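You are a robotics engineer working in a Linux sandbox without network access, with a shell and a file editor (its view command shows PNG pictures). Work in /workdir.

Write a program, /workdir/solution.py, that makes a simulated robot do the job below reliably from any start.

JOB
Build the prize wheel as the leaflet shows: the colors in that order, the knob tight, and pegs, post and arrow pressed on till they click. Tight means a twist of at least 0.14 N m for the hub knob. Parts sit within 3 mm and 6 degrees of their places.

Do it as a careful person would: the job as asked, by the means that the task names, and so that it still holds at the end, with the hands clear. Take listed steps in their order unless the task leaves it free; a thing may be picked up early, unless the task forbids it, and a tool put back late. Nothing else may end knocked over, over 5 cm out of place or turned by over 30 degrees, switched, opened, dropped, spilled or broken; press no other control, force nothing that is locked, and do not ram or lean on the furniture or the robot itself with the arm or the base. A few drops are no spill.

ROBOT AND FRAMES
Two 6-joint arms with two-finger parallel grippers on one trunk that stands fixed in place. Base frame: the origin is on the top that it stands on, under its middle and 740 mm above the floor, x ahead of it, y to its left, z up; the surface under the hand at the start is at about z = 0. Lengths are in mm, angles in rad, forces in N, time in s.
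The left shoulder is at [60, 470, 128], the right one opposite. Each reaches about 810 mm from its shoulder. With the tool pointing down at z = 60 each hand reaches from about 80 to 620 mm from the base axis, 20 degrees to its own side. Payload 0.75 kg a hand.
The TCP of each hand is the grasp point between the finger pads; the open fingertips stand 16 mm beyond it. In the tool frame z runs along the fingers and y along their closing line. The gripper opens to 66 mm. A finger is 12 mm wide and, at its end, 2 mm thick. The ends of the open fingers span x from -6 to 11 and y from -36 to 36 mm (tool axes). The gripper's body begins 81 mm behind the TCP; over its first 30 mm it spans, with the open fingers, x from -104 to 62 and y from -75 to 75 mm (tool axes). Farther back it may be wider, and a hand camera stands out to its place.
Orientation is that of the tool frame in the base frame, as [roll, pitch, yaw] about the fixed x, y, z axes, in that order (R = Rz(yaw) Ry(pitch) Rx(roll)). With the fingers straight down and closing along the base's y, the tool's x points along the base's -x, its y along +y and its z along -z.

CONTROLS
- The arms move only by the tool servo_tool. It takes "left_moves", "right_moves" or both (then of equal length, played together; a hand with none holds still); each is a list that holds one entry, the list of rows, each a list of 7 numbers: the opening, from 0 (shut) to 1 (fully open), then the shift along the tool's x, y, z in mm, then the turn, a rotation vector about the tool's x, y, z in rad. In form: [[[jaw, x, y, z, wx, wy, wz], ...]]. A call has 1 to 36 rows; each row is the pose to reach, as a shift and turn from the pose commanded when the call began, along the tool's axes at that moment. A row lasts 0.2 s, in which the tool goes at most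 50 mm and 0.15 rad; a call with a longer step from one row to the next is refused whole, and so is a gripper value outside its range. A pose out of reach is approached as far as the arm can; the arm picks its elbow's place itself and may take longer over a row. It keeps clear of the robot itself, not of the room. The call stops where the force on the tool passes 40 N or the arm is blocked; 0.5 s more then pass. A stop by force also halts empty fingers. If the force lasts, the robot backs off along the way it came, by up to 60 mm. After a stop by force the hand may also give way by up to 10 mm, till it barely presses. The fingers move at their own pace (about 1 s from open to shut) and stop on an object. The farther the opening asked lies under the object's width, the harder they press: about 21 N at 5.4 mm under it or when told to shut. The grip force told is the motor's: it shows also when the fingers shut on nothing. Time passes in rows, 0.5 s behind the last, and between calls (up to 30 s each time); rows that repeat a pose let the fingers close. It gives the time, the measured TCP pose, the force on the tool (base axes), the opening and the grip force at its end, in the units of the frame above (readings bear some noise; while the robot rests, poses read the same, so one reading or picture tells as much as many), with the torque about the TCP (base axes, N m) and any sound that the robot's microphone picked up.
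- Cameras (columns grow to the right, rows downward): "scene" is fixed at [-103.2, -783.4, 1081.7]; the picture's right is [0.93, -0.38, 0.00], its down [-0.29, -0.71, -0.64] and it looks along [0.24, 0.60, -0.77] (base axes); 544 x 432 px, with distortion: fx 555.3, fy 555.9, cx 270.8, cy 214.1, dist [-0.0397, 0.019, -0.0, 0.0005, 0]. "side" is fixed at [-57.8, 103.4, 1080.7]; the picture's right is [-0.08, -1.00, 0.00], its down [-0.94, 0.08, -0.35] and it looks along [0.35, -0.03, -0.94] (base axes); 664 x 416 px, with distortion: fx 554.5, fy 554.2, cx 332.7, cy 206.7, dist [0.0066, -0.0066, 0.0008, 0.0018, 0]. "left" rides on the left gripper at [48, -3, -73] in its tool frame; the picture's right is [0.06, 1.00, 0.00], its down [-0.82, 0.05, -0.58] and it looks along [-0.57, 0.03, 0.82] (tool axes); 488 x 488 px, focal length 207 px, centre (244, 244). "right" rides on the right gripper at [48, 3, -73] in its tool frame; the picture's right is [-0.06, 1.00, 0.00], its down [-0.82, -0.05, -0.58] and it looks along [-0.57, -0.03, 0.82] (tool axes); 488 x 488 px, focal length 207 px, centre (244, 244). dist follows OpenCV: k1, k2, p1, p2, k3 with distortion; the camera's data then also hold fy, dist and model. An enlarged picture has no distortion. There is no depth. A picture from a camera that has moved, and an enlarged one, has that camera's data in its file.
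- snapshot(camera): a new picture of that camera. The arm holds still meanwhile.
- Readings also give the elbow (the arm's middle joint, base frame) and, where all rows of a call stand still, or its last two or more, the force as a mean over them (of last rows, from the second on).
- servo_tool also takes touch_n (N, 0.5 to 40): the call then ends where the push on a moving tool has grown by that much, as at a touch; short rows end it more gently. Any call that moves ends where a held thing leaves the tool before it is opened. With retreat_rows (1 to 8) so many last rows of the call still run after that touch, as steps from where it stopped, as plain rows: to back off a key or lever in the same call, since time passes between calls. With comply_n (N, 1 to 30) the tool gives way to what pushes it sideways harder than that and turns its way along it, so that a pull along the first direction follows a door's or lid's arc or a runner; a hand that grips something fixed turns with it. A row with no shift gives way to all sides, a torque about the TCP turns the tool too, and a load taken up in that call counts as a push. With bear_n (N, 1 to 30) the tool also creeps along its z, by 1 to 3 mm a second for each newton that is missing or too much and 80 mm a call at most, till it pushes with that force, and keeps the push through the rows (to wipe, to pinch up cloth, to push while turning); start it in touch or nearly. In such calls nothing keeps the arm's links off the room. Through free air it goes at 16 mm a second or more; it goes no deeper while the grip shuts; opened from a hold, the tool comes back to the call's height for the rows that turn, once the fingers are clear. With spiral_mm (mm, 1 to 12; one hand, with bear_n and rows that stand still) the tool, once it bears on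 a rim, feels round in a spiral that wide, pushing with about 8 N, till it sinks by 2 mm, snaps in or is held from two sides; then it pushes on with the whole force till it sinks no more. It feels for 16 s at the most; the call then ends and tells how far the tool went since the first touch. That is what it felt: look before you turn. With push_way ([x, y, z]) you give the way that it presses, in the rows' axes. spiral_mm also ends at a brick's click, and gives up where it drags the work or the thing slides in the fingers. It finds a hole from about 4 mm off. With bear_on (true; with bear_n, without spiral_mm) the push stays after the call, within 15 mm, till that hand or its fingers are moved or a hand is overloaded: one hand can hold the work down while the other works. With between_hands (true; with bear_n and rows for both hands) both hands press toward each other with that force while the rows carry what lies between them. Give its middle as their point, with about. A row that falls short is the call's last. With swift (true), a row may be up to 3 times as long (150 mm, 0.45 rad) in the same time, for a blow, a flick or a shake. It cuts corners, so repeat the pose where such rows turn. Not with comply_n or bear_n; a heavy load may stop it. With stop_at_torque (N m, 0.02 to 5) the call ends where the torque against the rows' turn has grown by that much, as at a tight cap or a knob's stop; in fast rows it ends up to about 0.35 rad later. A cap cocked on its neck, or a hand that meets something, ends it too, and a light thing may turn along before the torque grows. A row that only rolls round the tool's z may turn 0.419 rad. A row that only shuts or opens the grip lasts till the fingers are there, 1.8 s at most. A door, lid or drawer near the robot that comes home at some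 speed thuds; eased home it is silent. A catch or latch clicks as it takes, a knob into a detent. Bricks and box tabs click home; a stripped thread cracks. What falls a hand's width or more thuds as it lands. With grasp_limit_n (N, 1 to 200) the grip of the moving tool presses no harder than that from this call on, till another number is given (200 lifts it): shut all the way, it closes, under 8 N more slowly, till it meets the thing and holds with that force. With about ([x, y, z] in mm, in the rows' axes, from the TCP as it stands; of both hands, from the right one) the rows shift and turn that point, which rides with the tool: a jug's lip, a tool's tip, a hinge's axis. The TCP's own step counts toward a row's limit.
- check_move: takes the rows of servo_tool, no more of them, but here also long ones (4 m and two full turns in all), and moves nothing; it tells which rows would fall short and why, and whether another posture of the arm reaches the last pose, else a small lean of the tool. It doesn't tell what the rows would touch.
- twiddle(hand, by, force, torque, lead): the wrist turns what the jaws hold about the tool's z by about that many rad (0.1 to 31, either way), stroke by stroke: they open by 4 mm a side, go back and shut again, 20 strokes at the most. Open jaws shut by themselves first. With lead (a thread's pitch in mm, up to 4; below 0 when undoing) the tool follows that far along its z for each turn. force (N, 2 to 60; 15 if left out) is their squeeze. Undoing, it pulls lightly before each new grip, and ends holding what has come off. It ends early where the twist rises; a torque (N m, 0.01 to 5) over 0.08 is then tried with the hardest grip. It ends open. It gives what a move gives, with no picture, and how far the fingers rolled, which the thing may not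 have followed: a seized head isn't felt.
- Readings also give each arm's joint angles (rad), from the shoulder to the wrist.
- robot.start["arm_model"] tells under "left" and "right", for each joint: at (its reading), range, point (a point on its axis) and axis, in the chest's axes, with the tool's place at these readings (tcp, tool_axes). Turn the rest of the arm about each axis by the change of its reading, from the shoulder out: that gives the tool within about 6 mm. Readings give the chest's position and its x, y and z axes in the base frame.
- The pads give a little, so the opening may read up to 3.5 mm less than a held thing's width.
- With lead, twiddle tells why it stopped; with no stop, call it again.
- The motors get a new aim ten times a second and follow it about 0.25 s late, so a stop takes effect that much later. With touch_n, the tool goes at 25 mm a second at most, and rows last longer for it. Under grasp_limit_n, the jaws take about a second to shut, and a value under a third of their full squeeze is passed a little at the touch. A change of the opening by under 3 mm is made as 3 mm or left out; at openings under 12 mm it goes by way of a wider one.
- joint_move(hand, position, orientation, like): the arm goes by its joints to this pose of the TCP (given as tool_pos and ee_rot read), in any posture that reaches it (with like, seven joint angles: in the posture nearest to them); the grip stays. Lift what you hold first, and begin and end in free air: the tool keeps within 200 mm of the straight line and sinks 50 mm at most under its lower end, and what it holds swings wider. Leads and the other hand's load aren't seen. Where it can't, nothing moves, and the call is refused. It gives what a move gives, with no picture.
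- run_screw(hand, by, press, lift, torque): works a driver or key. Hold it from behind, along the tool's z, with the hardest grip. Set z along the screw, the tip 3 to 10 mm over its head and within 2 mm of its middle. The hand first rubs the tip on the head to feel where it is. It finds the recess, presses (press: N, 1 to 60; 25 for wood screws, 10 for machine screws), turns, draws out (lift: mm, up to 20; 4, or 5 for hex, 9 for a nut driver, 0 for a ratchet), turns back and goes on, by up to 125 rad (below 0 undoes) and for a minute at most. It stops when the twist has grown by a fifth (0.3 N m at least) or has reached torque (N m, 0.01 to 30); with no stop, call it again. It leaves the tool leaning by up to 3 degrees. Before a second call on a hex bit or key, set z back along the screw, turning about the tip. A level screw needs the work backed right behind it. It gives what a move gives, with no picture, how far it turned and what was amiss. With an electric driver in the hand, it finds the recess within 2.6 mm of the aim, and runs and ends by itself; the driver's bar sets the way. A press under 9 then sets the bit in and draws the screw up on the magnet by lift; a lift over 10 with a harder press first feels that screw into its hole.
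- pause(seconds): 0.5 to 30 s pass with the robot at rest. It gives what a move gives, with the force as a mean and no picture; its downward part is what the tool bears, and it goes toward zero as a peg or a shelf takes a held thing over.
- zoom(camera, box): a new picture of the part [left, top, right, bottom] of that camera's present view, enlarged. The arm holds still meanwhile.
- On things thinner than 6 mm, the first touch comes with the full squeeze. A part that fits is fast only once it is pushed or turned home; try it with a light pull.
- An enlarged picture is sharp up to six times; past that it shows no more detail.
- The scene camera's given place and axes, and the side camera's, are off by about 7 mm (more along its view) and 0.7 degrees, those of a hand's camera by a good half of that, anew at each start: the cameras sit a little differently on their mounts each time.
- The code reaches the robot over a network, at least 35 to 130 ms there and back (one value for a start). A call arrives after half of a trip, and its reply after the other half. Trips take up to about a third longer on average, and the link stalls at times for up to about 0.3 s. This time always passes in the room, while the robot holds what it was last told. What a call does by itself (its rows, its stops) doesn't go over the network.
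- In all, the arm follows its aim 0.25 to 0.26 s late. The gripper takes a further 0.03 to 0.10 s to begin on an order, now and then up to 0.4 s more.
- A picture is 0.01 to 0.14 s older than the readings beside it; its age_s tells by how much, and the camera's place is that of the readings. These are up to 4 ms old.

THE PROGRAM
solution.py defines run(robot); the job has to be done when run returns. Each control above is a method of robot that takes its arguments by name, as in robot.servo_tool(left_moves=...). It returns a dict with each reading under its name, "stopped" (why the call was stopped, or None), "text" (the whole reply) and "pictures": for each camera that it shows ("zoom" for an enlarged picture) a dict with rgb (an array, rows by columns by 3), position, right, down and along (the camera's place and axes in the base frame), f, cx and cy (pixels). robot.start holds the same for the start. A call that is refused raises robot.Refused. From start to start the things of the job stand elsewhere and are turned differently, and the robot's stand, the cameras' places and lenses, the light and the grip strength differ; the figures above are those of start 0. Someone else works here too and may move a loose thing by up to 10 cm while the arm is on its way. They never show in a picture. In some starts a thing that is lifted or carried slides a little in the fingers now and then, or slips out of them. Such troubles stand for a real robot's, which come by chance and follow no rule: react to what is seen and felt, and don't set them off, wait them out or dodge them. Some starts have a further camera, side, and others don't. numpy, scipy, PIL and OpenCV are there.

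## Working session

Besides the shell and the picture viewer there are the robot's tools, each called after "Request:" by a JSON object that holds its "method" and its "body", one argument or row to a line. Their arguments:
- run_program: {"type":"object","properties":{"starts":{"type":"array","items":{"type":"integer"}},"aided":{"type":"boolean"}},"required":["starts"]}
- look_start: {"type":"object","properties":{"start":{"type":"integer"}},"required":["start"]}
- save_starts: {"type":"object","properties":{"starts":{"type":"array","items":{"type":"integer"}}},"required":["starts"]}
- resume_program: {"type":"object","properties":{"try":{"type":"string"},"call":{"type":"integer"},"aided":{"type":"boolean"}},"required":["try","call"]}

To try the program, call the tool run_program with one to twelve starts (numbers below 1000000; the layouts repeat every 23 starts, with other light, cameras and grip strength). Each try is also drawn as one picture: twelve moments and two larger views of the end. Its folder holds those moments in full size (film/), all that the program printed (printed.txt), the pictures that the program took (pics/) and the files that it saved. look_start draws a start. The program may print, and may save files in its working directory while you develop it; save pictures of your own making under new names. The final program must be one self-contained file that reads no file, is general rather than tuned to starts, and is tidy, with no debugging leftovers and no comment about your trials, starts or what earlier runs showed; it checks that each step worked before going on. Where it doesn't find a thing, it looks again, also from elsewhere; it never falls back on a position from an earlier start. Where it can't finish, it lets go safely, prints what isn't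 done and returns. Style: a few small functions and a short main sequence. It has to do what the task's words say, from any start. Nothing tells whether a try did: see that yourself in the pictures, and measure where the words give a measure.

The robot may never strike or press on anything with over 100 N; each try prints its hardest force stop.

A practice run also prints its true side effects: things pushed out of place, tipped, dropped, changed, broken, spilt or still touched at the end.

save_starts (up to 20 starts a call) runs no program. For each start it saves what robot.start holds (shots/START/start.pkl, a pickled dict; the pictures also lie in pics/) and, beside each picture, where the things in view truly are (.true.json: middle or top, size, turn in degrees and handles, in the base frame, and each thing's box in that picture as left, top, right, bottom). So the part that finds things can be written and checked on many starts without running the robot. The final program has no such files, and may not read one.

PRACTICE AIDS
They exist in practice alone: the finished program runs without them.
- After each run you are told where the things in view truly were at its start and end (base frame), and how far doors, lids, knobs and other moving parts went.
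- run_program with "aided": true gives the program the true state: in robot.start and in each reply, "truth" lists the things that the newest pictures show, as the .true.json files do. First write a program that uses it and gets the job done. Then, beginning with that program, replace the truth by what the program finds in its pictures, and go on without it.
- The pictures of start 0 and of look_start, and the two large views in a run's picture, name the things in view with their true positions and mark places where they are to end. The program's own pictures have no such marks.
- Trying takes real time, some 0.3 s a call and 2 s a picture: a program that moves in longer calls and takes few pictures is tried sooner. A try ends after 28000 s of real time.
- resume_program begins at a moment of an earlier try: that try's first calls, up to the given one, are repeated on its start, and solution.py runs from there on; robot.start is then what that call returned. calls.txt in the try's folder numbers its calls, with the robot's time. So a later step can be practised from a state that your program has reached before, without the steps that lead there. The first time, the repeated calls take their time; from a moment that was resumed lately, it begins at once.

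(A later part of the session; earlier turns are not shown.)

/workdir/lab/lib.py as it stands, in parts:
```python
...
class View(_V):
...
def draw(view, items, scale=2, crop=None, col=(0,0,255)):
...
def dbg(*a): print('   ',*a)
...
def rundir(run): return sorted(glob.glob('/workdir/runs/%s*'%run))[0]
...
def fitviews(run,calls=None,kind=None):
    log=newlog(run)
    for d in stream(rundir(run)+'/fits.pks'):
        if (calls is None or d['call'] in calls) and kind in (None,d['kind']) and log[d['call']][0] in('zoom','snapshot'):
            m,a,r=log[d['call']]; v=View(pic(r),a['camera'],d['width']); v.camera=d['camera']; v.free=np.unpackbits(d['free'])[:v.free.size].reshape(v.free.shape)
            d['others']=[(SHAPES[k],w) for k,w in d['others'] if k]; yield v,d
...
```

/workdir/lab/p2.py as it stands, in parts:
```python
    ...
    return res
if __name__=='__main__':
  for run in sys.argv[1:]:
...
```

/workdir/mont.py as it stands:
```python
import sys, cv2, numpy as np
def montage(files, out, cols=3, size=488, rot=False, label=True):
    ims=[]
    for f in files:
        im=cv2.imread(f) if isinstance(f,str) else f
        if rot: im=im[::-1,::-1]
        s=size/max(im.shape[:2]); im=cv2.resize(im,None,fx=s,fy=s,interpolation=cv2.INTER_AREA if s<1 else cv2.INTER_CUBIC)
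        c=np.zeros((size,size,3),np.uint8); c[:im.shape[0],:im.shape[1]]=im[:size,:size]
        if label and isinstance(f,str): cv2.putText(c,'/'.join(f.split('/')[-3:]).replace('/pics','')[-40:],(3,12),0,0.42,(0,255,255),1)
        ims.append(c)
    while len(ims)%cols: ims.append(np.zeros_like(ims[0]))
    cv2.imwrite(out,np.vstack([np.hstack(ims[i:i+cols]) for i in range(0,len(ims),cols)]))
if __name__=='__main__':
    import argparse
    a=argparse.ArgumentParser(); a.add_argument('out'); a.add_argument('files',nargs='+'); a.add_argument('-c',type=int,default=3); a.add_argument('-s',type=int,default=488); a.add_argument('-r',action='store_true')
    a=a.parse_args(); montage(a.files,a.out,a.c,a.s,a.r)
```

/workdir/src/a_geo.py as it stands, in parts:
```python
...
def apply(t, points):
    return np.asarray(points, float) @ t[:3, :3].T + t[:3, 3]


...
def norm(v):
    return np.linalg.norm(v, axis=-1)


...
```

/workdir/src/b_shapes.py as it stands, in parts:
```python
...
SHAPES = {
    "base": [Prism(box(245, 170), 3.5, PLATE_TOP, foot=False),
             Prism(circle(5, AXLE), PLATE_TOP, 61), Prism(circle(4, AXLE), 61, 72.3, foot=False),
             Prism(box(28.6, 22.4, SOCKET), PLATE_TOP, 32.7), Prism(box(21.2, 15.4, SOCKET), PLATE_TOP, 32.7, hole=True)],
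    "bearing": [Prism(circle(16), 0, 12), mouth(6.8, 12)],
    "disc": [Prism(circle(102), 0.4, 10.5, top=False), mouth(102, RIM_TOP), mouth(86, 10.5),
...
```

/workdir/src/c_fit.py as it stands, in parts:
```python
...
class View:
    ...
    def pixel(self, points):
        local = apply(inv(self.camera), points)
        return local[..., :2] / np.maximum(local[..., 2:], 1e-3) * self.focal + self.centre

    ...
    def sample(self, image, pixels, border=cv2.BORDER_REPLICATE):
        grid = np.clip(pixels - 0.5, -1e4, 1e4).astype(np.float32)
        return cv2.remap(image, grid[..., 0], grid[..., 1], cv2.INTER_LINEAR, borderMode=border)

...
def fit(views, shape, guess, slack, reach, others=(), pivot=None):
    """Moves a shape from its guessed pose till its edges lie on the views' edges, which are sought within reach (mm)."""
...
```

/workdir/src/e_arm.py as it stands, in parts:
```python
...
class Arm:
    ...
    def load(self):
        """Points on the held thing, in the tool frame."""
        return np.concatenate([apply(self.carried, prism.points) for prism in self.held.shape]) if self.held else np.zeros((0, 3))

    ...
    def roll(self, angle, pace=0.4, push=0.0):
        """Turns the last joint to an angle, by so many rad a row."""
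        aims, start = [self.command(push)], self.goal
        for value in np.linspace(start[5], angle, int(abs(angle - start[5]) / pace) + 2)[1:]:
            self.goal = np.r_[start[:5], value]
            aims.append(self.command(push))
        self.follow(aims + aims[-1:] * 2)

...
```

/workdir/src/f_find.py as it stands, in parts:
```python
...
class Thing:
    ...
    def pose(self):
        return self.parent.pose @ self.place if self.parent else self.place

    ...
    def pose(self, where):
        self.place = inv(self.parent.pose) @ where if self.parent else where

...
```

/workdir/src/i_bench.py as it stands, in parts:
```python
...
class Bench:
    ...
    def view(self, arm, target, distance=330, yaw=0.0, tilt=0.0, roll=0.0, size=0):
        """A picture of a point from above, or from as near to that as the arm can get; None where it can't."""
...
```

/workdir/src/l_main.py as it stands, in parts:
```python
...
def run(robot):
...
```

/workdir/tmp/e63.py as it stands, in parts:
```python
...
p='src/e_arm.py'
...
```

View /workdir/tmp/a.png

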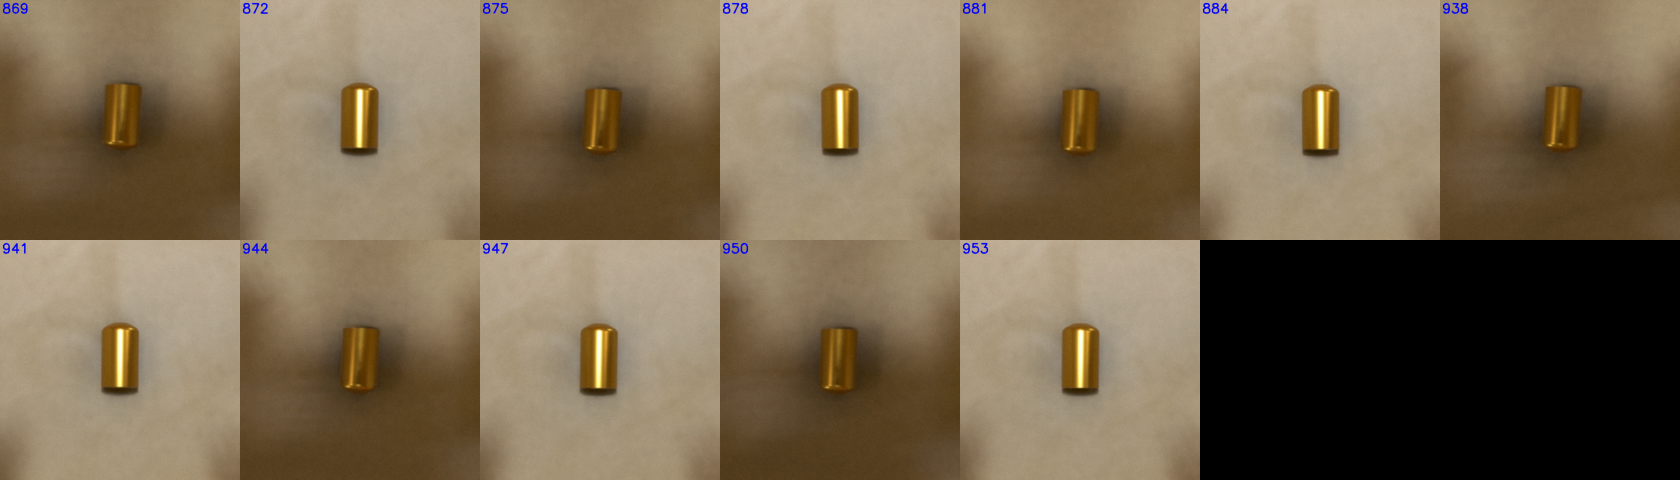

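```bash
cd /workdir/lab && cat > s3.py <<'E'
from lib import *
import re
from multiprocessing import Pool
def work(run):
    ex={}; order=[]
    for l in open(rundir(run)+'/dbg.txt'):
        m=re.match(r' *(\d+) examine peg (\d+) ([\d.]+)',l)
        if m and int(m[2])>70 and float(m[3])>0.68: ex[int(m[1])]=(int(m[2]),float(m[3]))
    out={}
    for v,d in fitviews(run,set(ex),'peg'):
        if abs(d['pose'][2,2])>0.3 or d['pose'][2,3]>12: continue
        c,s=ex[d['call']]
        r=fit([v],SHAPES['peg'],d['guess'],d['slack'],d['reach'],d['others'])
        e=abs(r.count-c)+10*abs(r.share-s)
        if d['call'] not in out or e<out[d['call']][0]: out[d['call']]=(e,dict(run=run,call=d['call'],rgb=v.rgb,f=v.focal,c=v.centre,camera=v.camera,free=np.packbits(v.free),pose=r.pose,others=[w for _,w in d['others']],slack=d['slack']))
    return [o[1] for o in out.values()]
runs=[os.path.basename(d) for d in sorted(glob.glob('/workdir/runs/04[236]*'))]
R=sum(Pool(4).map(work,runs),[])
print(len(R)); pickle.dump(R,open('/workdir/tmp/pegviews.pkl','wb'))
E
time python3 s3.py; nproc; ls -la ../tmp/pegviews.pkl; cat ../runs/045_start22/pics/885_zoom.json
```

```text
638
2
-rw-r--r-- 1 agent agent 475844063 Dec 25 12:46 ../tmp/pegviews.pkl
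{"position": [126.4, 43.8, 197.7], "right": [0.9845, 0.1707, -0.0411], "down": [0.1627, -0.7994, 0.5783], "along": [0.0659, -0.576, -0.8148], "f": 1231.9, "cx": 261.9, "cy": 720.1, "age_s": 0.033}
real	1m3.822s
user	1m55.864s
sys	0m6.011s
```

```bash
cd /workdir/lab && cat > s4.py <<'E'
from lib import *
import json
R=pickle.load(open('/workdir/tmp/pegviews.pkl','rb'))
def mk(d):
    v=View.__new__(View); v.rgb=d['rgb']; v.smooth=cv2.GaussianBlur(np.sqrt(v.rgb.astype(np.float32)+8)*20,(0,0),0.7); v.focal=d['f']; v.centre=d['c']; v.camera=d['camera']
    v.free=np.unpackbits(d['free'])[:488*488].reshape(488,488) if d['free'] is not None else np.ones((488,488),np.uint8); return v
PTS=np.concatenate([p.points for p in SHAPES['peg']])
def contrast(view,where,K=12):
    hull=cv2.convexHull(view.pixel(apply(where,PTS)).astype(np.float32))[:,0]
    hull=np.r_[hull,hull[:1]]; run=np.r_[0,np.cumsum(norm(np.diff(hull,axis=0)))]
    t=np.linspace(0,run[-1],120,endpoint=False); p=np.c_[np.interp(t,run,hull[:,0]),np.interp(t,run,hull[:,1])]
    n=(np.roll(p,1,0)-np.roll(p,-1,0))[:,::-1]*[1,-1]; n*=1.5/norm(n)[:,None]
    s=norm(view.sample(view.smooth,(p+n)[None])-view.sample(view.smooth,(p-n)[None]))[0]
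    return (s/(s+K)).mean()
def flip(w): m=apply(w,Z*11); return pose(m,Z*np.pi)@pose(-m)@w
def score(v,w): 
    c=[contrast(v,w@pose(Z*s)) for s in np.arange(-3,3.1,0.2)]; return max(c),np.argmax(c)*0.2-3
if __name__=='__main__':
    # the dim views of 045_start22
    for n in (885,890,899,892,901,950,955,959):
        f='/workdir/runs/045_start22/pics/%d_zoom'%n
    out=[]
    for d in R:
        v=mk(d); a,sa=score(v,d['pose']); b,sb=score(v,flip(d['pose'])); out.append((a-b,a,sa,d))
    m=np.array([o[0] for o in out]); print(np.percentile(abs(m),[0,1,2,5,10,25,50,75]),(m<0).sum())
    out.sort(key=lambda o:o[0]); ims=[]
    for mg,a,sa,d in out[:24]:
        v=mk(d); im=draw(v,[(SHAPES['peg'],d['pose'])],2,crop=20); im=cv2.resize(im,(240,240)); cv2.putText(im,'%s %d %.3f'%(d['run'][1:3]+d['run'][9:],d['call'],mg),(2,14),0,0.5,(255,0,0),2); ims.append(im)
    montage(ims,'/workdir/tmp/a.png',6,240)
E
time python3 s4.py
```

```text
[0.008 0.013 0.014 0.018 0.033 0.058 0.082 0.106] 5
real	0m12.451s
user	0m11.480s
sys	0m1.078s
```

View /workdir/tmp/a.png

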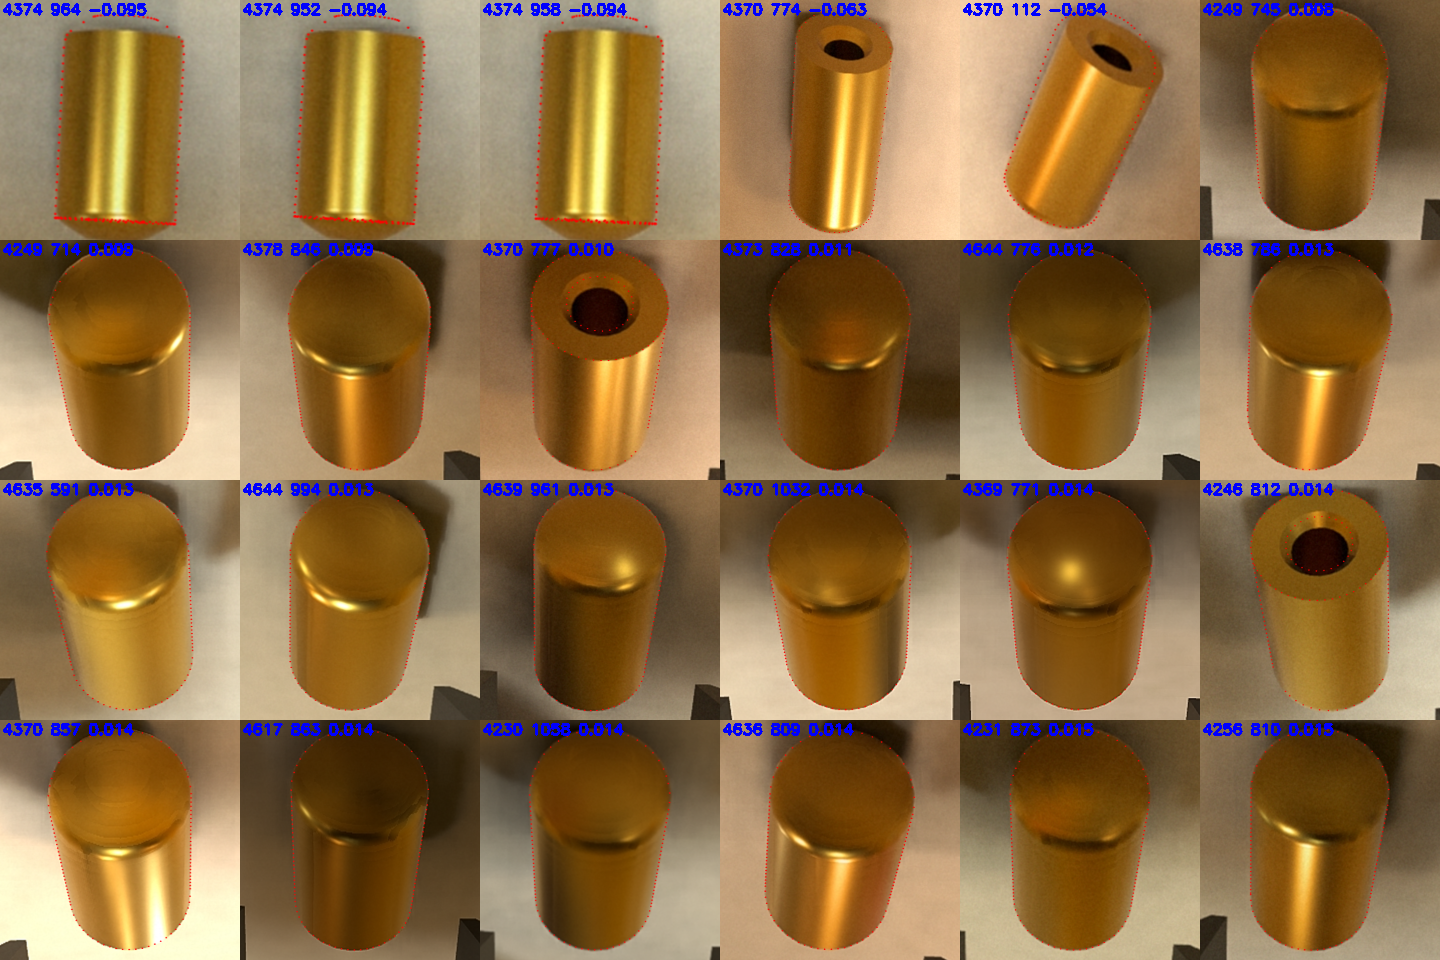

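```bash
cd /workdir && ls && ls src bak | head -80 && wc -l src/* && diff -r src bak/src_045 && echo same
```

```text
bak
build.sh
d.sh
dev
lab
mont.py
names.py
pics
resume.sh
runs
shots
solution.py
src
start0
sub.py
tmp
bak:
solution_045.py
src_029
src_031
src_033
src_036
src_037
src_038
src_042
src_043
src_045

src:
a_geo.py
b_shapes.py
c_fit.py
d_model.py
e_arm.py
f_find.py
g_room.py
h_plan.py
i_bench.py
j_hands.py
k_steps.py
l_main.py
  105 src/a_geo.py
  128 src/b_shapes.py
  169 src/c_fit.py
   76 src/d_model.py
  219 src/e_arm.py
  234 src/f_find.py
  130 src/g_room.py
  132 src/h_plan.py
  205 src/i_bench.py
  327 src/j_hands.py
  156 src/k_steps.py
  148 src/l_main.py
 2029 total
same
```

```bash
cd /workdir && cat src/f_find.py
```

```text
# ---------------------------------------------------------------- finding things on the table

HUES = {"red": 357, "orange": 22, "yellow": 47, "green": 138, "blue": 218, "purple": 268}
PINK, BRASS = 343, 40
TABLE = np.array([[-40.0, -600], [680, 600]])
MAST = [Prism(circle(54), 0, 70), Prism(circle(36), 70, 150), Prism(circle(22), 150, 900)]
ARM_FOOT = [Prism(circle(104), 0, 30), Prism(circle(80), 30, 150), Prism(circle(50), 150, 300)]
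WALL = [Prism(box(20, 1500, (790, 0)), 0, 900)]
FIXTURES = [(MAST + WALL, np.eye(4)), *((ARM_FOOT, flat(*shoulder(name)[:2])) for name in SIDE)]
# how a kind lies on the table, the usual way first: its pose, the height of its outline, the period of its turn, a step of that
RESTS = {"base": [(np.eye(4), PLATE_TOP, 2 * np.pi, 0.07)], "disc": [(np.eye(4), RIM_TOP, SIXTH, 0.07)],
         "wedge": [(np.eye(4), 14, 2 * np.pi, 0.15)], "arrow": [(np.eye(4), 9, 2 * np.pi, 0.15)],
         "knob": [(np.eye(4), 20, 1, 1)], "bearing": [(np.eye(4), 12, 1, 1)],
         "peg": [(LYING, 6.5, np.pi, 0.27), (np.eye(4), 20, 1, 1)],
         "post": [(np.eye(4), 54.5, np.pi, 0.27), (flat(-31, 0, np.pi / 2, 6.9) @ pose(turn=X * np.pi / 2), 13.8, np.pi, 0.15),
                  (pose((-31, 0, 9.65), Y * np.pi / 2), 19.3, np.pi, 0.15)]}


def usual_rest(kind):
    return RESTS[kind][0][0]


def rest_of(kind, where):
    """The way of lying that is nearest to a pose."""
    return max((rest for rest, *_ in RESTS[kind]), key=lambda rest: rest[2, :3] @ where[2, :3])


class Thing:
    """A part. Once it is mounted on a parent, its place counts in that parent's frame."""

    def __init__(self, kind, where, rest=None):
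        self.kind, self.shape, self.place, self.rest = kind, SHAPES[kind], where, rest
        self.parent = self.colour = self.hue = self.seat = None
        self.tight = self.in_the_way = False
        self.share, self.thread, self.tries, self.troubles, self.shunned = 1.0, 0.0, 0, 0, []

    def __str__(self):
        return f"{self.colour} {self.kind}" if self.colour else self.kind

    @property
    def pose(self):
        return self.parent.pose @ self.place if self.parent else self.place

    @pose.setter
    def pose(self, where):
        self.place = inv(self.parent.pose) @ where if self.parent else where

    @property
    def levelled(self):
        """Its pose, set truly on the table unless it lies on something else."""
        if self.rest is None:
            return self.pose
        where = self.pose @ inv(self.rest)
        return flat(*where[:2, 3], yaw_of(where)) @ self.rest

    @property
    def solid(self):
        return self.shape, self.pose

    @property
    def middle(self):
        return apply(self.pose, extent(self.kind)[0])


def extent(kind):
    """The middle of a kind's shape, and its length from corner to corner."""
    points = np.concatenate([prism.points for prism in SHAPES[kind]])
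    return (points.min(0) + points.max(0)) / 2, norm(points.max(0) - points.min(0))


def hue_gap(hue, other):
    return abs(wrap(hue - other, 360))


def same_hue(hue, other):
    """Whether two hues may be of one thing; a shadow shifts the cool ones more."""
    return hue_gap(hue, other) < (20 if hue_gap(other, 20) < 45 else 36)


def tint(views, thing):
    """The hue, saturation and brightness of a thing, as medians over the views; what is nearly black counts as grey."""
    prism = thing.shape[0]
    points = prism.points if thing.kind == "peg" else prism.points[len(prism.corners):]
    points = apply(thing.pose, np.concatenate([points.mean(0) + (points - points.mean(0)) * k for k in (0.6, 0.75)]))
    colours = np.concatenate([view.colours(points) for view in views] + [np.zeros((1, 3))])
    hue, saturation, value = cv2.cvtColor(np.median(colours, 0).astype(np.float32)[None, None] / 255, cv2.COLOR_RGB2HSV)[0, 0]
    return hue, saturation * min(value / 0.3, 1), value


def looks_right(views, thing):
    hue, saturation, value = tint(views, thing)
    if not thing.colour:
        thing.hue = hue
    return {"wedge": same_hue(hue, thing.hue) and saturation > (0.5 if hue_gap(hue, 35) < 25 else 0.2),
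            "arrow": hue_gap(hue, PINK) < 24 and saturation > 0.3,
            "peg": hue_gap(hue, BRASS) < 14 and saturation > 0.5, "knob": value < 0.45 and saturation < 0.5,
            "base": value < 0.6 and saturation < 0.4}.get(thing.kind, saturation < 0.65)


def name_colours(wedges):
    misses = [[hue_gap(wedge.hue, hue) ** 2 for hue in HUES.values()] for wedge in wedges]
    for row, column in zip(*optimize.linear_sum_assignment(misses)):
        wedges[row].colour = list(HUES)[column]


def near(views, point, most=4):
    """The closest views that show a point."""
    shown = [view for view in views if view.sees(point[None])[0] and norm(point - view.eye) < 2.2 * view.eye[2] + 60]
    return sorted(shown, key=lambda view: norm(point - view.eye) / view.focal)[:most]


def edge_map(views, pieces, grid, cell):
    """The views' edges on a level grid, outside some convex pieces: strength and doubled direction, as a complex number."""
    total, cover = np.zeros(grid.shape[:2], np.complex64), np.zeros(grid.shape[:2], np.float32)
    for view in views:
        mask = view.free.copy()
        for points in pieces:
            view.cover(mask, points, 2)
        pixels, distance = view.pixel(grid), norm(grid - view.eye)
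        seen = cv2.erode(view.sample(mask, pixels, cv2.BORDER_CONSTANT), np.ones((3, 3))) * (distance < 2.2 * view.eye[2] + 60)
        level = cv2.GaussianBlur(view.sample(view.smooth, pixels), (0, 0), 0.7)
        tensor = ((cv2.Sobel(level, -1, 0, 1) + 1j * cv2.Sobel(level, -1, 1, 0)) ** 2).sum(2) / 64
        floor = (7 * np.minimum(cell * view.focal / distance, 1.5)) ** 2
        weight = seen * (300 / distance) ** 3
        total += tensor / (abs(tensor) + floor) * weight
        cover += weight
    return total / (cover + 0.05)


def likely_places(views, kind, solids, area, count, cell, way=0, level=0):
    """The poses in an area where the outline of a kind, lying one of its ways at a level, matches the views' edges best."""
    rest, height, period, step = RESTS[kind][way]
    grid = np.stack([*np.meshgrid(*(np.arange(a, b, cell) for a, b in area.T), indexing="ij")], -1)
    grid = np.insert(grid, 2, height + level, -1).astype(np.float32)
    pieces = [apply(where, prism.points) for shape, where in solids for prism in shape]
    edges = edge_map(views, [points for points in pieces if points[:, 2].max() > level + 6], grid, cell)
    parts = [cv2.GaussianBlur(np.ascontiguousarray(part), (0, 0), 0.8) for part in (edges.real, edges.imag)]
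    points, ways = (np.concatenate(a) for a in zip(*(p.edges(apply(inv(rest), Z * 3000), cell / 2) for p in SHAPES[kind])))
    points, ways = apply(rest, points), ways @ rest[:3, :3].T
    keep = (abs(points[:, 2] - height) < 5) & (norm(ways[:, :2]) > 0.3)
    points, ways, half = points[keep, :2], ways[keep, :2], int(norm(points[:, :2]).max() / cell) + 2
    yaws, scores = np.arange(0, period, step), []
    for yaw in yaws:
        kernel = np.zeros((2 * half + 1,) * 2, np.complex64)
        across = turned(ways, yaw + np.pi / 2) @ [1, 1j]
        np.add.at(kernel, tuple((turned(points, yaw) / cell + half).round().astype(int).T), (across / abs(across)) ** 2)
        scores.append(sum(cv2.filter2D(part, -1, np.ascontiguousarray(k), borderType=cv2.BORDER_CONSTANT)
                          for part, k in zip(parts, (kernel.real, kernel.imag))).astype(np.float16))
    best, which = np.max(scores, 0).astype(np.float32), np.argmax(scores, 0)
    peaks = np.argwhere((best == ndimage.maximum_filter(best, int(14 / cell) | 1)) & (best > 0.12 * len(points)))
    peaks = sorted(map(tuple, peaks), key=lambda peak: -best[peak])[:count]
    return [flat(*grid[peak][:2], yaws[which[peak]], level) @ rest for peak in peaks]


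def shows_hole(views, where):
    """Whether the dark bore of a peg is seen where this pose has it."""
    bore = apply(where, np.insert(ring(1.6, 8), 2, 0, 1))
    return any((view.colours(bore).max(1) < 30).any() for view in views if apply(inv(where), view.eye)[2] < 0)


def settle(views, kind, guess, solids, slack, reach):
    """The best fit of a kind near a guess; a base, or a peg or post that lies, is also tried the other way round."""
    middle = apply(guess, extent(kind)[0])
    ways = [guess]
    if kind == "base" or (kind in ("peg", "post") and guess[2, 2] < 0.5):
        ways.append(pose(middle, Z * np.pi) @ pose(-middle) @ guess)
    if kind == "peg" and len(ways) > len(views):
        ways += [way @ pose(Z * shift) for way in ways for shift in (2, -2)]
    solids = [solid for solid in solids if norm(solid[1][:2, 3] - middle[:2]) < 260]
    results = [fit_part(views, kind, way, slack, reach, solids) for way in ways]
    return max(results, key=lambda result: result.share + 0.1 * shows_hole(views, result.pose) if kind == "peg" else result.merit())


def search(views, kind, solids, count, area=TABLE, least=0.6, way=0, level=0):
    """Up to count things of a kind that the views show apart from the known solids, the surest first."""
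    found = []
    for guess in likely_places(views, kind, solids, area, count + 14, 3.0 if kind in ("base", "disc") else 1.5, way, level):
        thing = Thing(kind, guess, None if level else RESTS[kind][way][0])
        close = near(views, thing.middle)
        if close and looks_right(close, thing):
            result = settle(close, kind, guess, solids, (3, 3, 3, 0.1, 0.1, 0.15) if level else (3, 3, 0.3, 0.002, 0.002, 0.15), 3)
            thing.pose, thing.share = result.pose, result.share
            if result.share > least and result.count >= 12:
                found.append(thing)
    kept = []
    for thing in sorted(found, key=lambda thing: -thing.share):
        if all(norm(thing.middle - other.middle) > 12 for other in kept):
            kept.append(thing)
    return kept[:count]


def colour_wheels(view):
    """Rings of six patches of the wedges' colours in a picture, each as the patches' pixels by colour."""
    hue, saturation, value = cv2.split(cv2.cvtColor(view.rgb.astype(np.float32) / 255, cv2.COLOR_RGB2HSV))
    nearest = np.argmin([hue_gap(hue, h) for h in HUES.values()], 0)
    patches = []
    for k, colour in enumerate(HUES):
        vivid = (saturation > (0.62 if colour in ("orange", "yellow") else 0.35)) & (value > 0.15) & (view.free > 0)
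        mask = cv2.morphologyEx((vivid & (nearest == k)).astype(np.uint8), cv2.MORPH_OPEN, np.ones((3, 3)))
        _, _, stats, centres = cv2.connectedComponentsWithStats(mask)
        patches.append(centres[1:][stats[1:, 4] > 15] + 0.5)
    for seed in patches[3] if all(map(len, patches)) else ():
        spots = np.tile(seed, (6, 1))
        for _ in range(2):
            spots = np.array([found[norm(found - spots.mean(0)).argmin()] for found in patches])
        order = np.argsort(np.arctan2(*(spots - spots.mean(0)).T[::-1]))
        wheel = spots[order] - spots.mean(0)
        if norm(wheel + np.roll(wheel, 3, 0)).max() < 0.3 * norm(wheel).mean():
            yield {list(HUES)[k]: spots[k] for k in order}


def find_leaflet(views):
    """The leaflet, and the angle of each colour on its wheel "from above", counted from the side of the arrow."""
    centre = np.array([48.0, -90, 0])
    options = []
    for view in views:
        for wheel in colour_wheels(view):
            pixels = np.array(list(wheel.values()))
            spot = view.on_level(pixels.mean(0), apply(LEANING, centre)[2])
            rays = view.on_level(pixels, 0) - view.eye
            for yaw in np.arange(-0.8, 0.81, 0.04):
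                sheet = flat(0, 0, yaw) @ LEANING
                sheet[:3, 3] = spot - sheet[:3, :3] @ centre
                hits = view.eye + rays * ((spot - view.eye) @ sheet[:3, 2] / (rays @ sheet[:3, 2]))[:, None]
                spokes = (apply(inv(sheet), hits) - centre) @ [1j, -1, 0]
                options.append((abs(spokes - 20 * np.exp(1j * (wrap(-np.angle(spokes) + SIXTH / 2, SIXTH) + np.angle(spokes)))).mean(),
                                sheet, dict(zip(wheel, np.angle(spokes)))))
    for miss, sheet, angles in sorted(options, key=cheapest)[:12:3]:
        result = fit(near(views, apply(sheet, (100, 0, 0)), 8), SHAPES["leaflet"], sheet, (12, 12, 1, 0.003, 0.003, 0.1), 25)
        if miss < 2.5 and result.share > 0.6:
            return Thing("leaflet", result.pose), angles
    return None, None
```

```bash
cd /workdir && cat src/a_geo.py src/b_shapes.py src/c_fit.py
```

```text
"""Builds the prize wheel: bearing, disc, knob, wedges, pegs, post and arrow, in the leaflet's order."""
import itertools

import cv2
import numpy as np
from scipy import ndimage, optimize
from scipy.spatial.transform import Rotation

# ---------------------------------------------------------------- poses (4 x 4 matrices, mm and rad)

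X, Y, Z = np.eye(3)


class Trouble(Exception):
    """A step did not work out."""


def pose(place=(0, 0, 0), turn=(0, 0, 0)):
    out = np.eye(4)
    out[:3, :3] = cv2.Rodrigues(np.array(turn, float))[0]
    out[:3, 3] = place
    return out


def inv(t):
    return np.linalg.inv(t)


def turn_of(t):
    return Rotation.from_matrix(t[:3, :3]).as_rotvec()


def yaw_of(t):
    return np.arctan2(t[1, 0], t[0, 0])


def flat(x, y, yaw=0.0, z=0.0):
    return pose((x, y, z), Z * yaw)


def apply(t, points):
    return np.asarray(points, float) @ t[:3, :3].T + t[:3, 3]


def nudge(t, step):
    """The pose shifted by step[:3] and turned by step[3:] about its own origin, in base axes."""
    out = pose(turn=step[3:]) @ t
    out[:3, 3] = t[:3, 3] + step[:3]
    return out


def gap(a, b):
    """The step that nudges pose a to pose b."""
    return np.r_[b[:3, 3] - a[:3, 3], turn_of(b @ inv(a))]


def raised(t, height):
    return pose(Z * height) @ t


def wrap(angle, period=2 * np.pi):
    return (angle + period / 2) % period - period / 2


def norm(v):
    return np.linalg.norm(v, axis=-1)


def cheapest(option):
    return option[0]


# ---------------------------------------------------------------- the arm's kinematics

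SIDE = {"left": 1, "right": -1}
UPPER, FORE, HAND = np.array([60.0, 0, 300]), 300.0, 199.7
LIMITS = np.array([[-3.05, -1.81, 0.03, -3.05, -1.83, -3.05], [3.05, 1.22, 3.10, 3.05, 2.19, 3.05]])
FLANGE = pose(turn=Y * np.pi / 2)
DOWN = pose(turn=Y * np.pi)
CAMERA = {"left": pose((47.7, -2.9, -73), (-0.4903, -0.4619, 1.4598)),
          "right": pose((47.7, 2.9, -73), (-0.4697, -0.4979, 1.5746))}


def shoulder(name):
    return np.array([60.0, 470 * SIDE[name], 128])


def forward(name, q):
    t = pose(shoulder(name), Z * q[0]) @ pose(turn=Y * q[1]) @ pose(UPPER, Y * (q[2] - np.pi / 2))
    return t @ pose(X * FORE, X * q[3]) @ pose(turn=Y * q[4]) @ pose(X * HAND, X * q[5]) @ FLANGE


def backward(name, t):
    """The joint angles, elbow up, that give this tool pose; None out of reach."""
    wrist = t[:3, 3] - t[:3, 2] * HAND - shoulder(name)
    span, upper = norm(wrist), norm(UPPER)
    if not 20 < span < upper + FORE + 2:
        return None
    heading, rise, span = np.arctan2(wrist[1], wrist[0]), np.arcsin(wrist[2] / span), min(span, upper + FORE - 0.01)
    first = rise + np.arccos((upper ** 2 + span ** 2 - FORE ** 2) / (2 * upper * span))
    second = rise - np.arccos((FORE ** 2 + span ** 2 - upper ** 2) / (2 * FORE * span))
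    lean = np.arctan2(UPPER[2], UPPER[0]) - first
    m = (pose(turn=Z * heading) @ pose(turn=-Y * second)).T @ t @ FLANGE.T
    return np.array([heading, lean, np.pi / 2 - lean - second, np.arctan2(m[1, 0], -m[2, 0]),
                     np.arccos(np.clip(m[0, 0], -1, 1)), np.arctan2(m[0, 1], m[0, 2])])


# ---------------------------------------------------------------- the shapes of the parts

class Prism:
    """An outline drawn up from one height to another. A hole shows only its mouth, a rounded top only its far edge."""

    def __init__(self, outline, low, high, hole=False, top=True, foot=True, rounded=False):
        self.corners, self.low, self.high = np.array(outline, float), low, high
        self.hole, self.hides, self.top, self.foot, self.rounded = hole, not hole, top, foot, rounded
        sides = np.roll(self.corners, -1, 0) - self.corners
        self.lengths = norm(sides)
        self.ways = sides / self.lengths[:, None]
        self.normals = self.ways[:, ::-1] * [1, -1]
        self.sharp = (self.ways * np.roll(self.ways, 1, 0)).sum(1) < 0.8

    @property
    def points(self):
        return np.concatenate([np.insert(self.corners, 2, z, 1) for z in (self.low, self.high)])

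    def edges(self, eye, step):
        facing = ((eye[:2] - self.corners) * self.normals).sum(1) > 0
        ends = np.r_[0, np.cumsum(self.lengths)]
        count = max(12, int(ends[-1] / step))
        run = (np.arange(count) + 0.5) * ends[-1] / count
        side = np.searchsorted(ends, run) - 1
        rim = self.corners[side] + self.ways[side] * (run - ends[side])[:, None]
        wall = facing[side] & (not self.hole)
        top = (~wall if self.rounded else wall | (eye[2] > self.high)) & self.top
        bottom = (wall & self.foot) | (eye[2] < self.low)
        points = [np.insert(rim[top], 2, self.high, 1), np.insert(rim[bottom], 2, self.low, 1)]
        ways = [np.insert(self.ways[side][shown], 2, 0, 1) for shown in (top, bottom)]
        count = 0 if self.hole else int((self.high - self.low) / step)
        heights = self.low + (np.arange(count) + 0.5) * (self.high - self.low) / max(count, 1)
        for corner in self.corners[(facing != np.roll(facing, 1)) | (facing & self.sharp)]:
            points.append(np.c_[np.tile(corner, (count, 1)), heights])
            ways.append(np.tile(Z, (count, 1)))
        return np.concatenate(points), np.concatenate(ways)

    def depths(self, points):
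        """How far the points lie outside each face."""
        return np.c_[points[:, :2] @ self.normals.T - (self.normals * self.corners).sum(1),
                     points[:, 2] - self.high, self.low - points[:, 2]]

    def blocks(self, eye, points):
        near = self.depths(points) + 0.25
        change = self.depths(eye[None]) + 0.25 - near
        crossing = -near / np.where(abs(change) < 1e-9, 1e-9, change)
        return np.where(change < 0, crossing, 0).max(1).clip(0) < np.where(change >= 0, crossing, 1).min(1).clip(None, 1)


def ring(radius, count, phase=0.0):
    angles = phase + np.arange(count) * 2 * np.pi / count
    return np.c_[np.cos(angles), np.sin(angles)] * radius


def circle(radius, centre=(0, 0)):
    return ring(radius, 96 if radius > 50 else 40) + centre


def box(length, width, centre=(0, 0)):
    return np.array([[1, -1], [1, 1], [-1, 1], [-1, -1]]) * [length / 2, width / 2] + centre


def mouth(radius, height, centre=(0, 0)):
    return Prism(circle(radius, centre), height, height, hole=True)


def turned(outline, angle):
    return np.asarray(outline) @ pose(turn=Z * angle)[:2, :2].T


class Dome:
    """The rounded end of a body of revolution, given as (radius, height) pairs."""
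    hides = False

    def __init__(self, profile):
        self.points = np.concatenate([np.insert(circle(radius), 2, z, 1) for radius, z in profile])
        self.foot = profile[0][1]

    def edges(self, eye, step):
        rays = self.points - eye
        axes = np.linalg.svd(rays.mean(0)[None])[2]
        seen = rays @ axes[1:].T / (rays @ axes[:1].T)
        hull = self.points[cv2.convexHull(seen.astype(np.float32), returnPoints=False)[:, 0]]
        ways = np.roll(hull, -1, 0) - hull
        middles = hull + ways / 2
        keep = (middles[:, 2] > self.foot + 0.01) | ((middles * (eye - middles))[:, :2].sum(1) < 0) & (eye[2] > self.foot)
        return middles[keep], ways[keep] / norm(ways[keep])[:, None]


def wedge_outline():
    arc = np.linspace(-0.496, 0.496, 13)
    return np.r_[[[33.4, -16.6]], np.c_[np.cos(arc), np.sin(arc)] * 84.5, [[33.4, 16.6]]] - (WEDGE_RADIUS, 0)


SIXTH = np.pi / 3
PLATE_TOP, AXLE, SOCKET = 18.0, (-37.7, 0), (94.8, 0)
POCKET_FLOOR, RIM_TOP, STUDS, WEDGE_RADIUS = 7.2, 12.0, ring(94, 6), 59.0
SHAPES = {
    "base": [Prism(box(245, 170), 3.5, PLATE_TOP, foot=False),
             Prism(circle(5, AXLE), PLATE_TOP, 61), Prism(circle(4, AXLE), 61, 72.3, foot=False),
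             Prism(box(28.6, 22.4, SOCKET), PLATE_TOP, 32.7), Prism(box(21.2, 15.4, SOCKET), PLATE_TOP, 32.7, hole=True)],
    "bearing": [Prism(circle(16), 0, 12), mouth(6.8, 12)],
    "disc": [Prism(circle(102), 0.4, 10.5, top=False), mouth(102, RIM_TOP), mouth(86, 10.5),
             Prism(circle(15), POCKET_FLOOR, 30.2, foot=False), mouth(5.3, 30.2),
             *(Prism(turned(box(56, 3.4, (58, 0)), k * SIXTH), POCKET_FLOOR, 11.6, foot=False) for k in range(6)),
             *(Prism(circle(2.5, stud), RIM_TOP, 21.4, foot=False) for stud in STUDS), *(mouth(1.9, 22.3, stud) for stud in STUDS)],
    "knob": [Prism(ring(16.3 + 0.45 * np.cos(np.arange(96) * np.pi / 4)[:, None], 96), 8.3, 19.6, rounded=True),
             Prism(circle(10.3), 0, 8.3, foot=False)],
    "wedge": [Prism(wedge_outline(), 0, 14)],
    "peg": [Prism(circle(6.55), 0, 19, top=False), Dome([(6.55, 19), (6.3, 19.9), (5.6, 20.7), (3.6, 22)]), mouth(3.2, 0)],
    "post": [Prism(box(19.3, 13.8), 0, 54.5), Prism(box(7.5, 4.8), 54.5, 62.5, foot=False)],
    "arrow": [Prism(box(21.7, 15.7), 0, 12.4), Prism(box(18.4, 9, (20, 0)), 0, 8),
              Prism([[29.2, -12], [56, 0], [29.2, 12]], 0, 8.2)],
    "leaflet": [Prism(box(301, 424, (150.5, 0)), -3, 0, foot=False), mouth(35, 0, (48, -90))]}
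# of the parts that are nearly round: their round outline, and the angle after which the rest repeats
ROUND_PARTS = {"disc": (SHAPES["disc"][:5], SIXTH), "knob": ([Prism(circle(16.3), 8.3, 19.6, rounded=True)], SIXTH / 2)}
WHEEL = [Prism(circle(102, AXLE), 0, 60), Prism(circle(17, AXLE), 0, 82)]
LYING = pose((-11, 0, 6.5), Y * np.pi / 2)
LEANING = pose((0, 0, 4.5), -Y * np.pi / 3)
FINGER = [(16, -1.4, 8.3, 0, 2), (-38, -27, 22, 4.5, 23), (-51, -33, 31, 5.5, 27), (-62, -25, 24, 6, 27), (-81, -25, 24, 6, 30)]


def finger_pieces(width):
    """Convex pieces of both fingers in the tool frame. FINGER lists sections: z, x from and to, y from and to."""
    return [np.array([(x, side * (width / 2 + y), z) for z, *spans in sections for x in spans[:2] for y in spans[2:]])
            for side in (1, -1) for sections in zip(FINGER, FINGER[1:])]


# ---------------------------------------------------------------- pictures, and fitting shapes to their edges

class View:
    """A hand camera's picture, with the camera's pose and the mask of the hand's own fingers."""

    def __init__(self, picture, arm):
        self.rgb = picture["rgb"]
        self.smooth = cv2.GaussianBlur(np.sqrt(self.rgb.astype(np.float32) + 8) * 20, (0, 0), 0.7)
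        self.focal, self.centre = picture["f"], np.array([picture["cx"], picture["cy"]])
        self.arm, self.width, self.q = arm.name, arm.width, arm.q
        self.free, self.base = np.ones(self.rgb.shape[:2], np.uint8), None
        self.place(arm.model)

    @property
    def eye(self):
        return self.camera[:3, 3]

    def pixel(self, points):
        local = apply(inv(self.camera), points)
        return local[..., :2] / np.maximum(local[..., 2:], 1e-3) * self.focal + self.centre

    def on_level(self, pixels, height):
        """The points at this height that the pixels show."""
        rays = np.insert((np.asarray(pixels, float) - self.centre) / self.focal, 2, 1, -1) @ self.camera[:3, :3].T
        return self.eye + rays * ((height - self.eye[2]) / np.minimum(rays[..., 2:], -1e-3))

    def sees(self, points):
        return self.sample(self.free, self.pixel(points)[None], cv2.BORDER_CONSTANT)[0] > 0

    def sample(self, image, pixels, border=cv2.BORDER_REPLICATE):
        grid = np.clip(pixels - 0.5, -1e4, 1e4).astype(np.float32)
        return cv2.remap(image, grid[..., 0], grid[..., 1], cv2.INTER_LINEAR, borderMode=border)

    def cover(self, mask, points, margin):
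        """Takes a convex thing out of a mask, with a margin in pixels."""
        points = points[apply(inv(self.camera), points)[:, 2] > 2]
        if len(points) > 2:
            hull = cv2.convexHull(np.clip(self.pixel(points), -2e4, 2e4).astype(np.int32))
            cv2.fillConvexPoly(mask, hull, 0)
            cv2.polylines(mask, [hull], True, 0, 2 * margin)

    def place(self, model, margin=2):
        """Sets the camera's pose by an arm's model and masks the fingers."""
        tool = model.tool(self.q)
        self.camera = tool @ model.mount
        self.free[:] = 1
        for piece in finger_pieces(self.width):
            self.cover(self.free, apply(tool, piece), int(margin * self.focal / 207 + 0.5))

    def colours(self, points):
        """The colours at those of the points that are in view."""
        return self.sample(self.rgb, self.pixel(points)[None])[0][self.sees(points)]

    def edges_near(self, pixels, normals, reach):
        """The offsets along the normals, and the strengths, of the three strongest edges within reach."""
        steps = np.arange(-reach - 1.5, reach + 1.6, 0.5)
        line = pixels[:, None] + normals[:, None] * steps[:, None]
        along = normals[:, None, ::-1] * [1, -1]
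        profile = sum(self.sample(self.smooth, line + along * k) for k in (-2.4, -1.2, 0, 1.2, 2.4)) / 5
        slope = norm(profile[:, 2:] - profile[:, :-2])
        peaks = np.where((slope[:, 1:-1] >= slope[:, :-2]) & (slope[:, 1:-1] > slope[:, 2:]), slope[:, 1:-1], 0)
        best, rows = np.argsort(-peaks, 1)[:, :3], np.arange(len(pixels))[:, None]
        before, top, after = (slope[rows, best + k] for k in range(3))
        return steps[best + 2] + 0.25 * (before - after) / np.minimum(before - 2 * top + after, -1e-6), peaks[rows, best]


def visible_edges(view, shape, where, others=()):
    """Points on the edges of a shape that the view shows, and their directions, in the shape's frame."""
    eye = apply(inv(where), view.eye)
    step = max(0.7, 5 * norm(eye) / view.focal)
    points, ways = (np.concatenate(a) for a in zip(*(prism.edges(eye, step) for prism in shape)))
    seen = view.sees(apply(where, points))
    for solid, place in [(shape, where), *others]:
        back = inv(place)
        for prism in solid:
            if prism.hides and seen.any():
                seen[seen] = ~prism.blocks(apply(back, view.eye), apply(back @ where, points[seen]))
    return points[seen], ways[seen]


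class Fit:
    """A fitted pose, the information on it, and the number and share of edge points that support it."""

    def __init__(self, where, info, count, total):
        self.pose, self.info, self.count, self.total, self.share = where, info, count, total, count / max(total, 1)

    def merit(self):
        return self.count - 2 * (self.total - self.count)

    def tempered(self, expected, prior, worth):
        """The pose, counted as worth so many edge points, weighed against an expected one; None if the two clash."""
        info, step = self.info * worth / max(self.count, 1), gap(expected, self.pose)
        kept = np.linalg.solve(info + prior, info @ step)
        return nudge(expected, kept) if kept @ prior @ step < 20 else None


def belief(guess, slack, pivot):
    """The information on a guessed pose that may be off by slack: standard deviations of a nudge, or of a step in a pivot's frame."""
    lever = np.eye(6)
    if pivot is not None:
        lever[:3, 3:] = np.cross(np.eye(3), pivot[:3, 3] - guess[:3, 3]).T
        lever = np.kron(np.eye(2), pivot[:3, :3].T) @ lever
    return lever.T @ np.diag(1 / np.square(slack)) @ lever


def fit(views, shape, guess, slack, reach, others=(), pivot=None):
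    """Moves a shape from its guessed pose till its edges lie on the views' edges, which are sought within reach (mm)."""
    where, prior = guess, belief(guess, slack, pivot)
    info, count, total = np.zeros((6, 6)), 0, 0
    for shrink in (1, 0.6, 0.35, 0.2, 0.1, 0):
        found = []
        for view in views:
            points, ways = visible_edges(view, shape, where, others)
            if len(points):
                scale = view.focal / np.median(norm(apply(where, points) - view.eye))
                width = max(2.0, max(shrink * reach, 0.7) * scale)
                pixels = view.pixel(apply(where, points))
                normals = (view.pixel(apply(where, points + ways * 0.1)) - pixels)[:, ::-1] * [1, -1]
                normals /= norm(normals)[:, None] + 1e-9
                found.append((view, points, pixels, normals, width, *view.edges_near(pixels, normals, width)))
        for _ in range(4):
            info, pull, count, total = np.zeros((6, 6)), np.zeros(6), 0, 0
            for view, points, pixels, normals, width, offsets, strengths in found:
                world = apply(where, points)
                local = apply(inv(view.camera), world)
                misses = offsets - ((view.pixel(world) - pixels) * normals).sum(1)[:, None]
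                weights = np.clip(strengths / 6 - 0.3, 0, 1) * np.sqrt(strengths / (strengths[:, :1] + 1e-6))
                weights = weights / (1 + (misses / max(0.7, width / 3)) ** 2) ** 2
                pick = np.arange(len(points)), weights.argmax(1)
                slope = np.c_[normals, -(normals * local[:, :2]).sum(1) / local[:, 2]] * view.focal / local[:, 2:]
                slope = slope @ view.camera[:3, :3].T
                jacobian = np.c_[slope, np.cross(world - where[:3, 3], slope)]
                weight = weights[pick] / max(0.7, width / 3) ** 2
                info += jacobian.T @ (jacobian * weight[:, None])
                pull += jacobian.T @ (weight * misses[pick])
                count += ((abs(misses) < 0.6 * width) & (strengths > 3)).any(1).sum()
                total += len(points)
            where = nudge(where, np.linalg.solve(info + prior, pull + prior @ gap(where, guess)))
    return Fit(where, info, count, total)


def best_spin(views, solids, others, period):
    """The turn of the first solid about its z, with the other solids riding on it, that lays their edges best on the views'."""
    angles, hub = np.arange(-period / 2, period / 2, 0.004), solids[0][1]
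    turns, scores = np.array([hub @ flat(0, 0, angle) @ inv(hub) for angle in angles]), np.zeros(len(angles))
    for view, solid in itertools.product(views, solids):
        points, ways = visible_edges(view, *solid, [other for other in solids + others if other is not solid])
        if len(points):
            pixels, ahead = (view.pixel(np.array([apply(where, p) for where in turns @ solid[1]])) for p in (points, points + ways))
            across = (ahead - pixels)[..., ::-1] * [1, -1]
            across *= np.maximum(0.4, 1 / (norm(across)[..., None] + 1e-9))
            slopes = norm(view.sample(view.smooth, pixels + across) - view.sample(view.smooth, pixels - across))
            scores += (slopes / (slopes + 12)).sum(1)
    return turns[ndimage.gaussian_filter1d(scores, 1).argmax()]


def fit_part(views, kind, guess, slack, reach, others=(), pivot=None, riders=()):
    """Fits a part. A nearly round one is fitted by its round edges, spun into place with the riders on it, then fitted whole."""
    def carried(where):
        return [(solid, where @ place) for solid, place in riders]

    shape = SHAPES[kind]
    if kind in ROUND_PARTS:
        outline, period = ROUND_PARTS[kind]
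        guess, reach = fit(views, outline, guess, slack, reach, [*others, *carried(guess)], pivot).pose, 1.2
        guess = best_spin(views, [(shape, guess), *carried(guess)], list(others), period) @ guess
    return fit(views, shape, guess, slack, reach, [*others, *carried(guess)], pivot)
```

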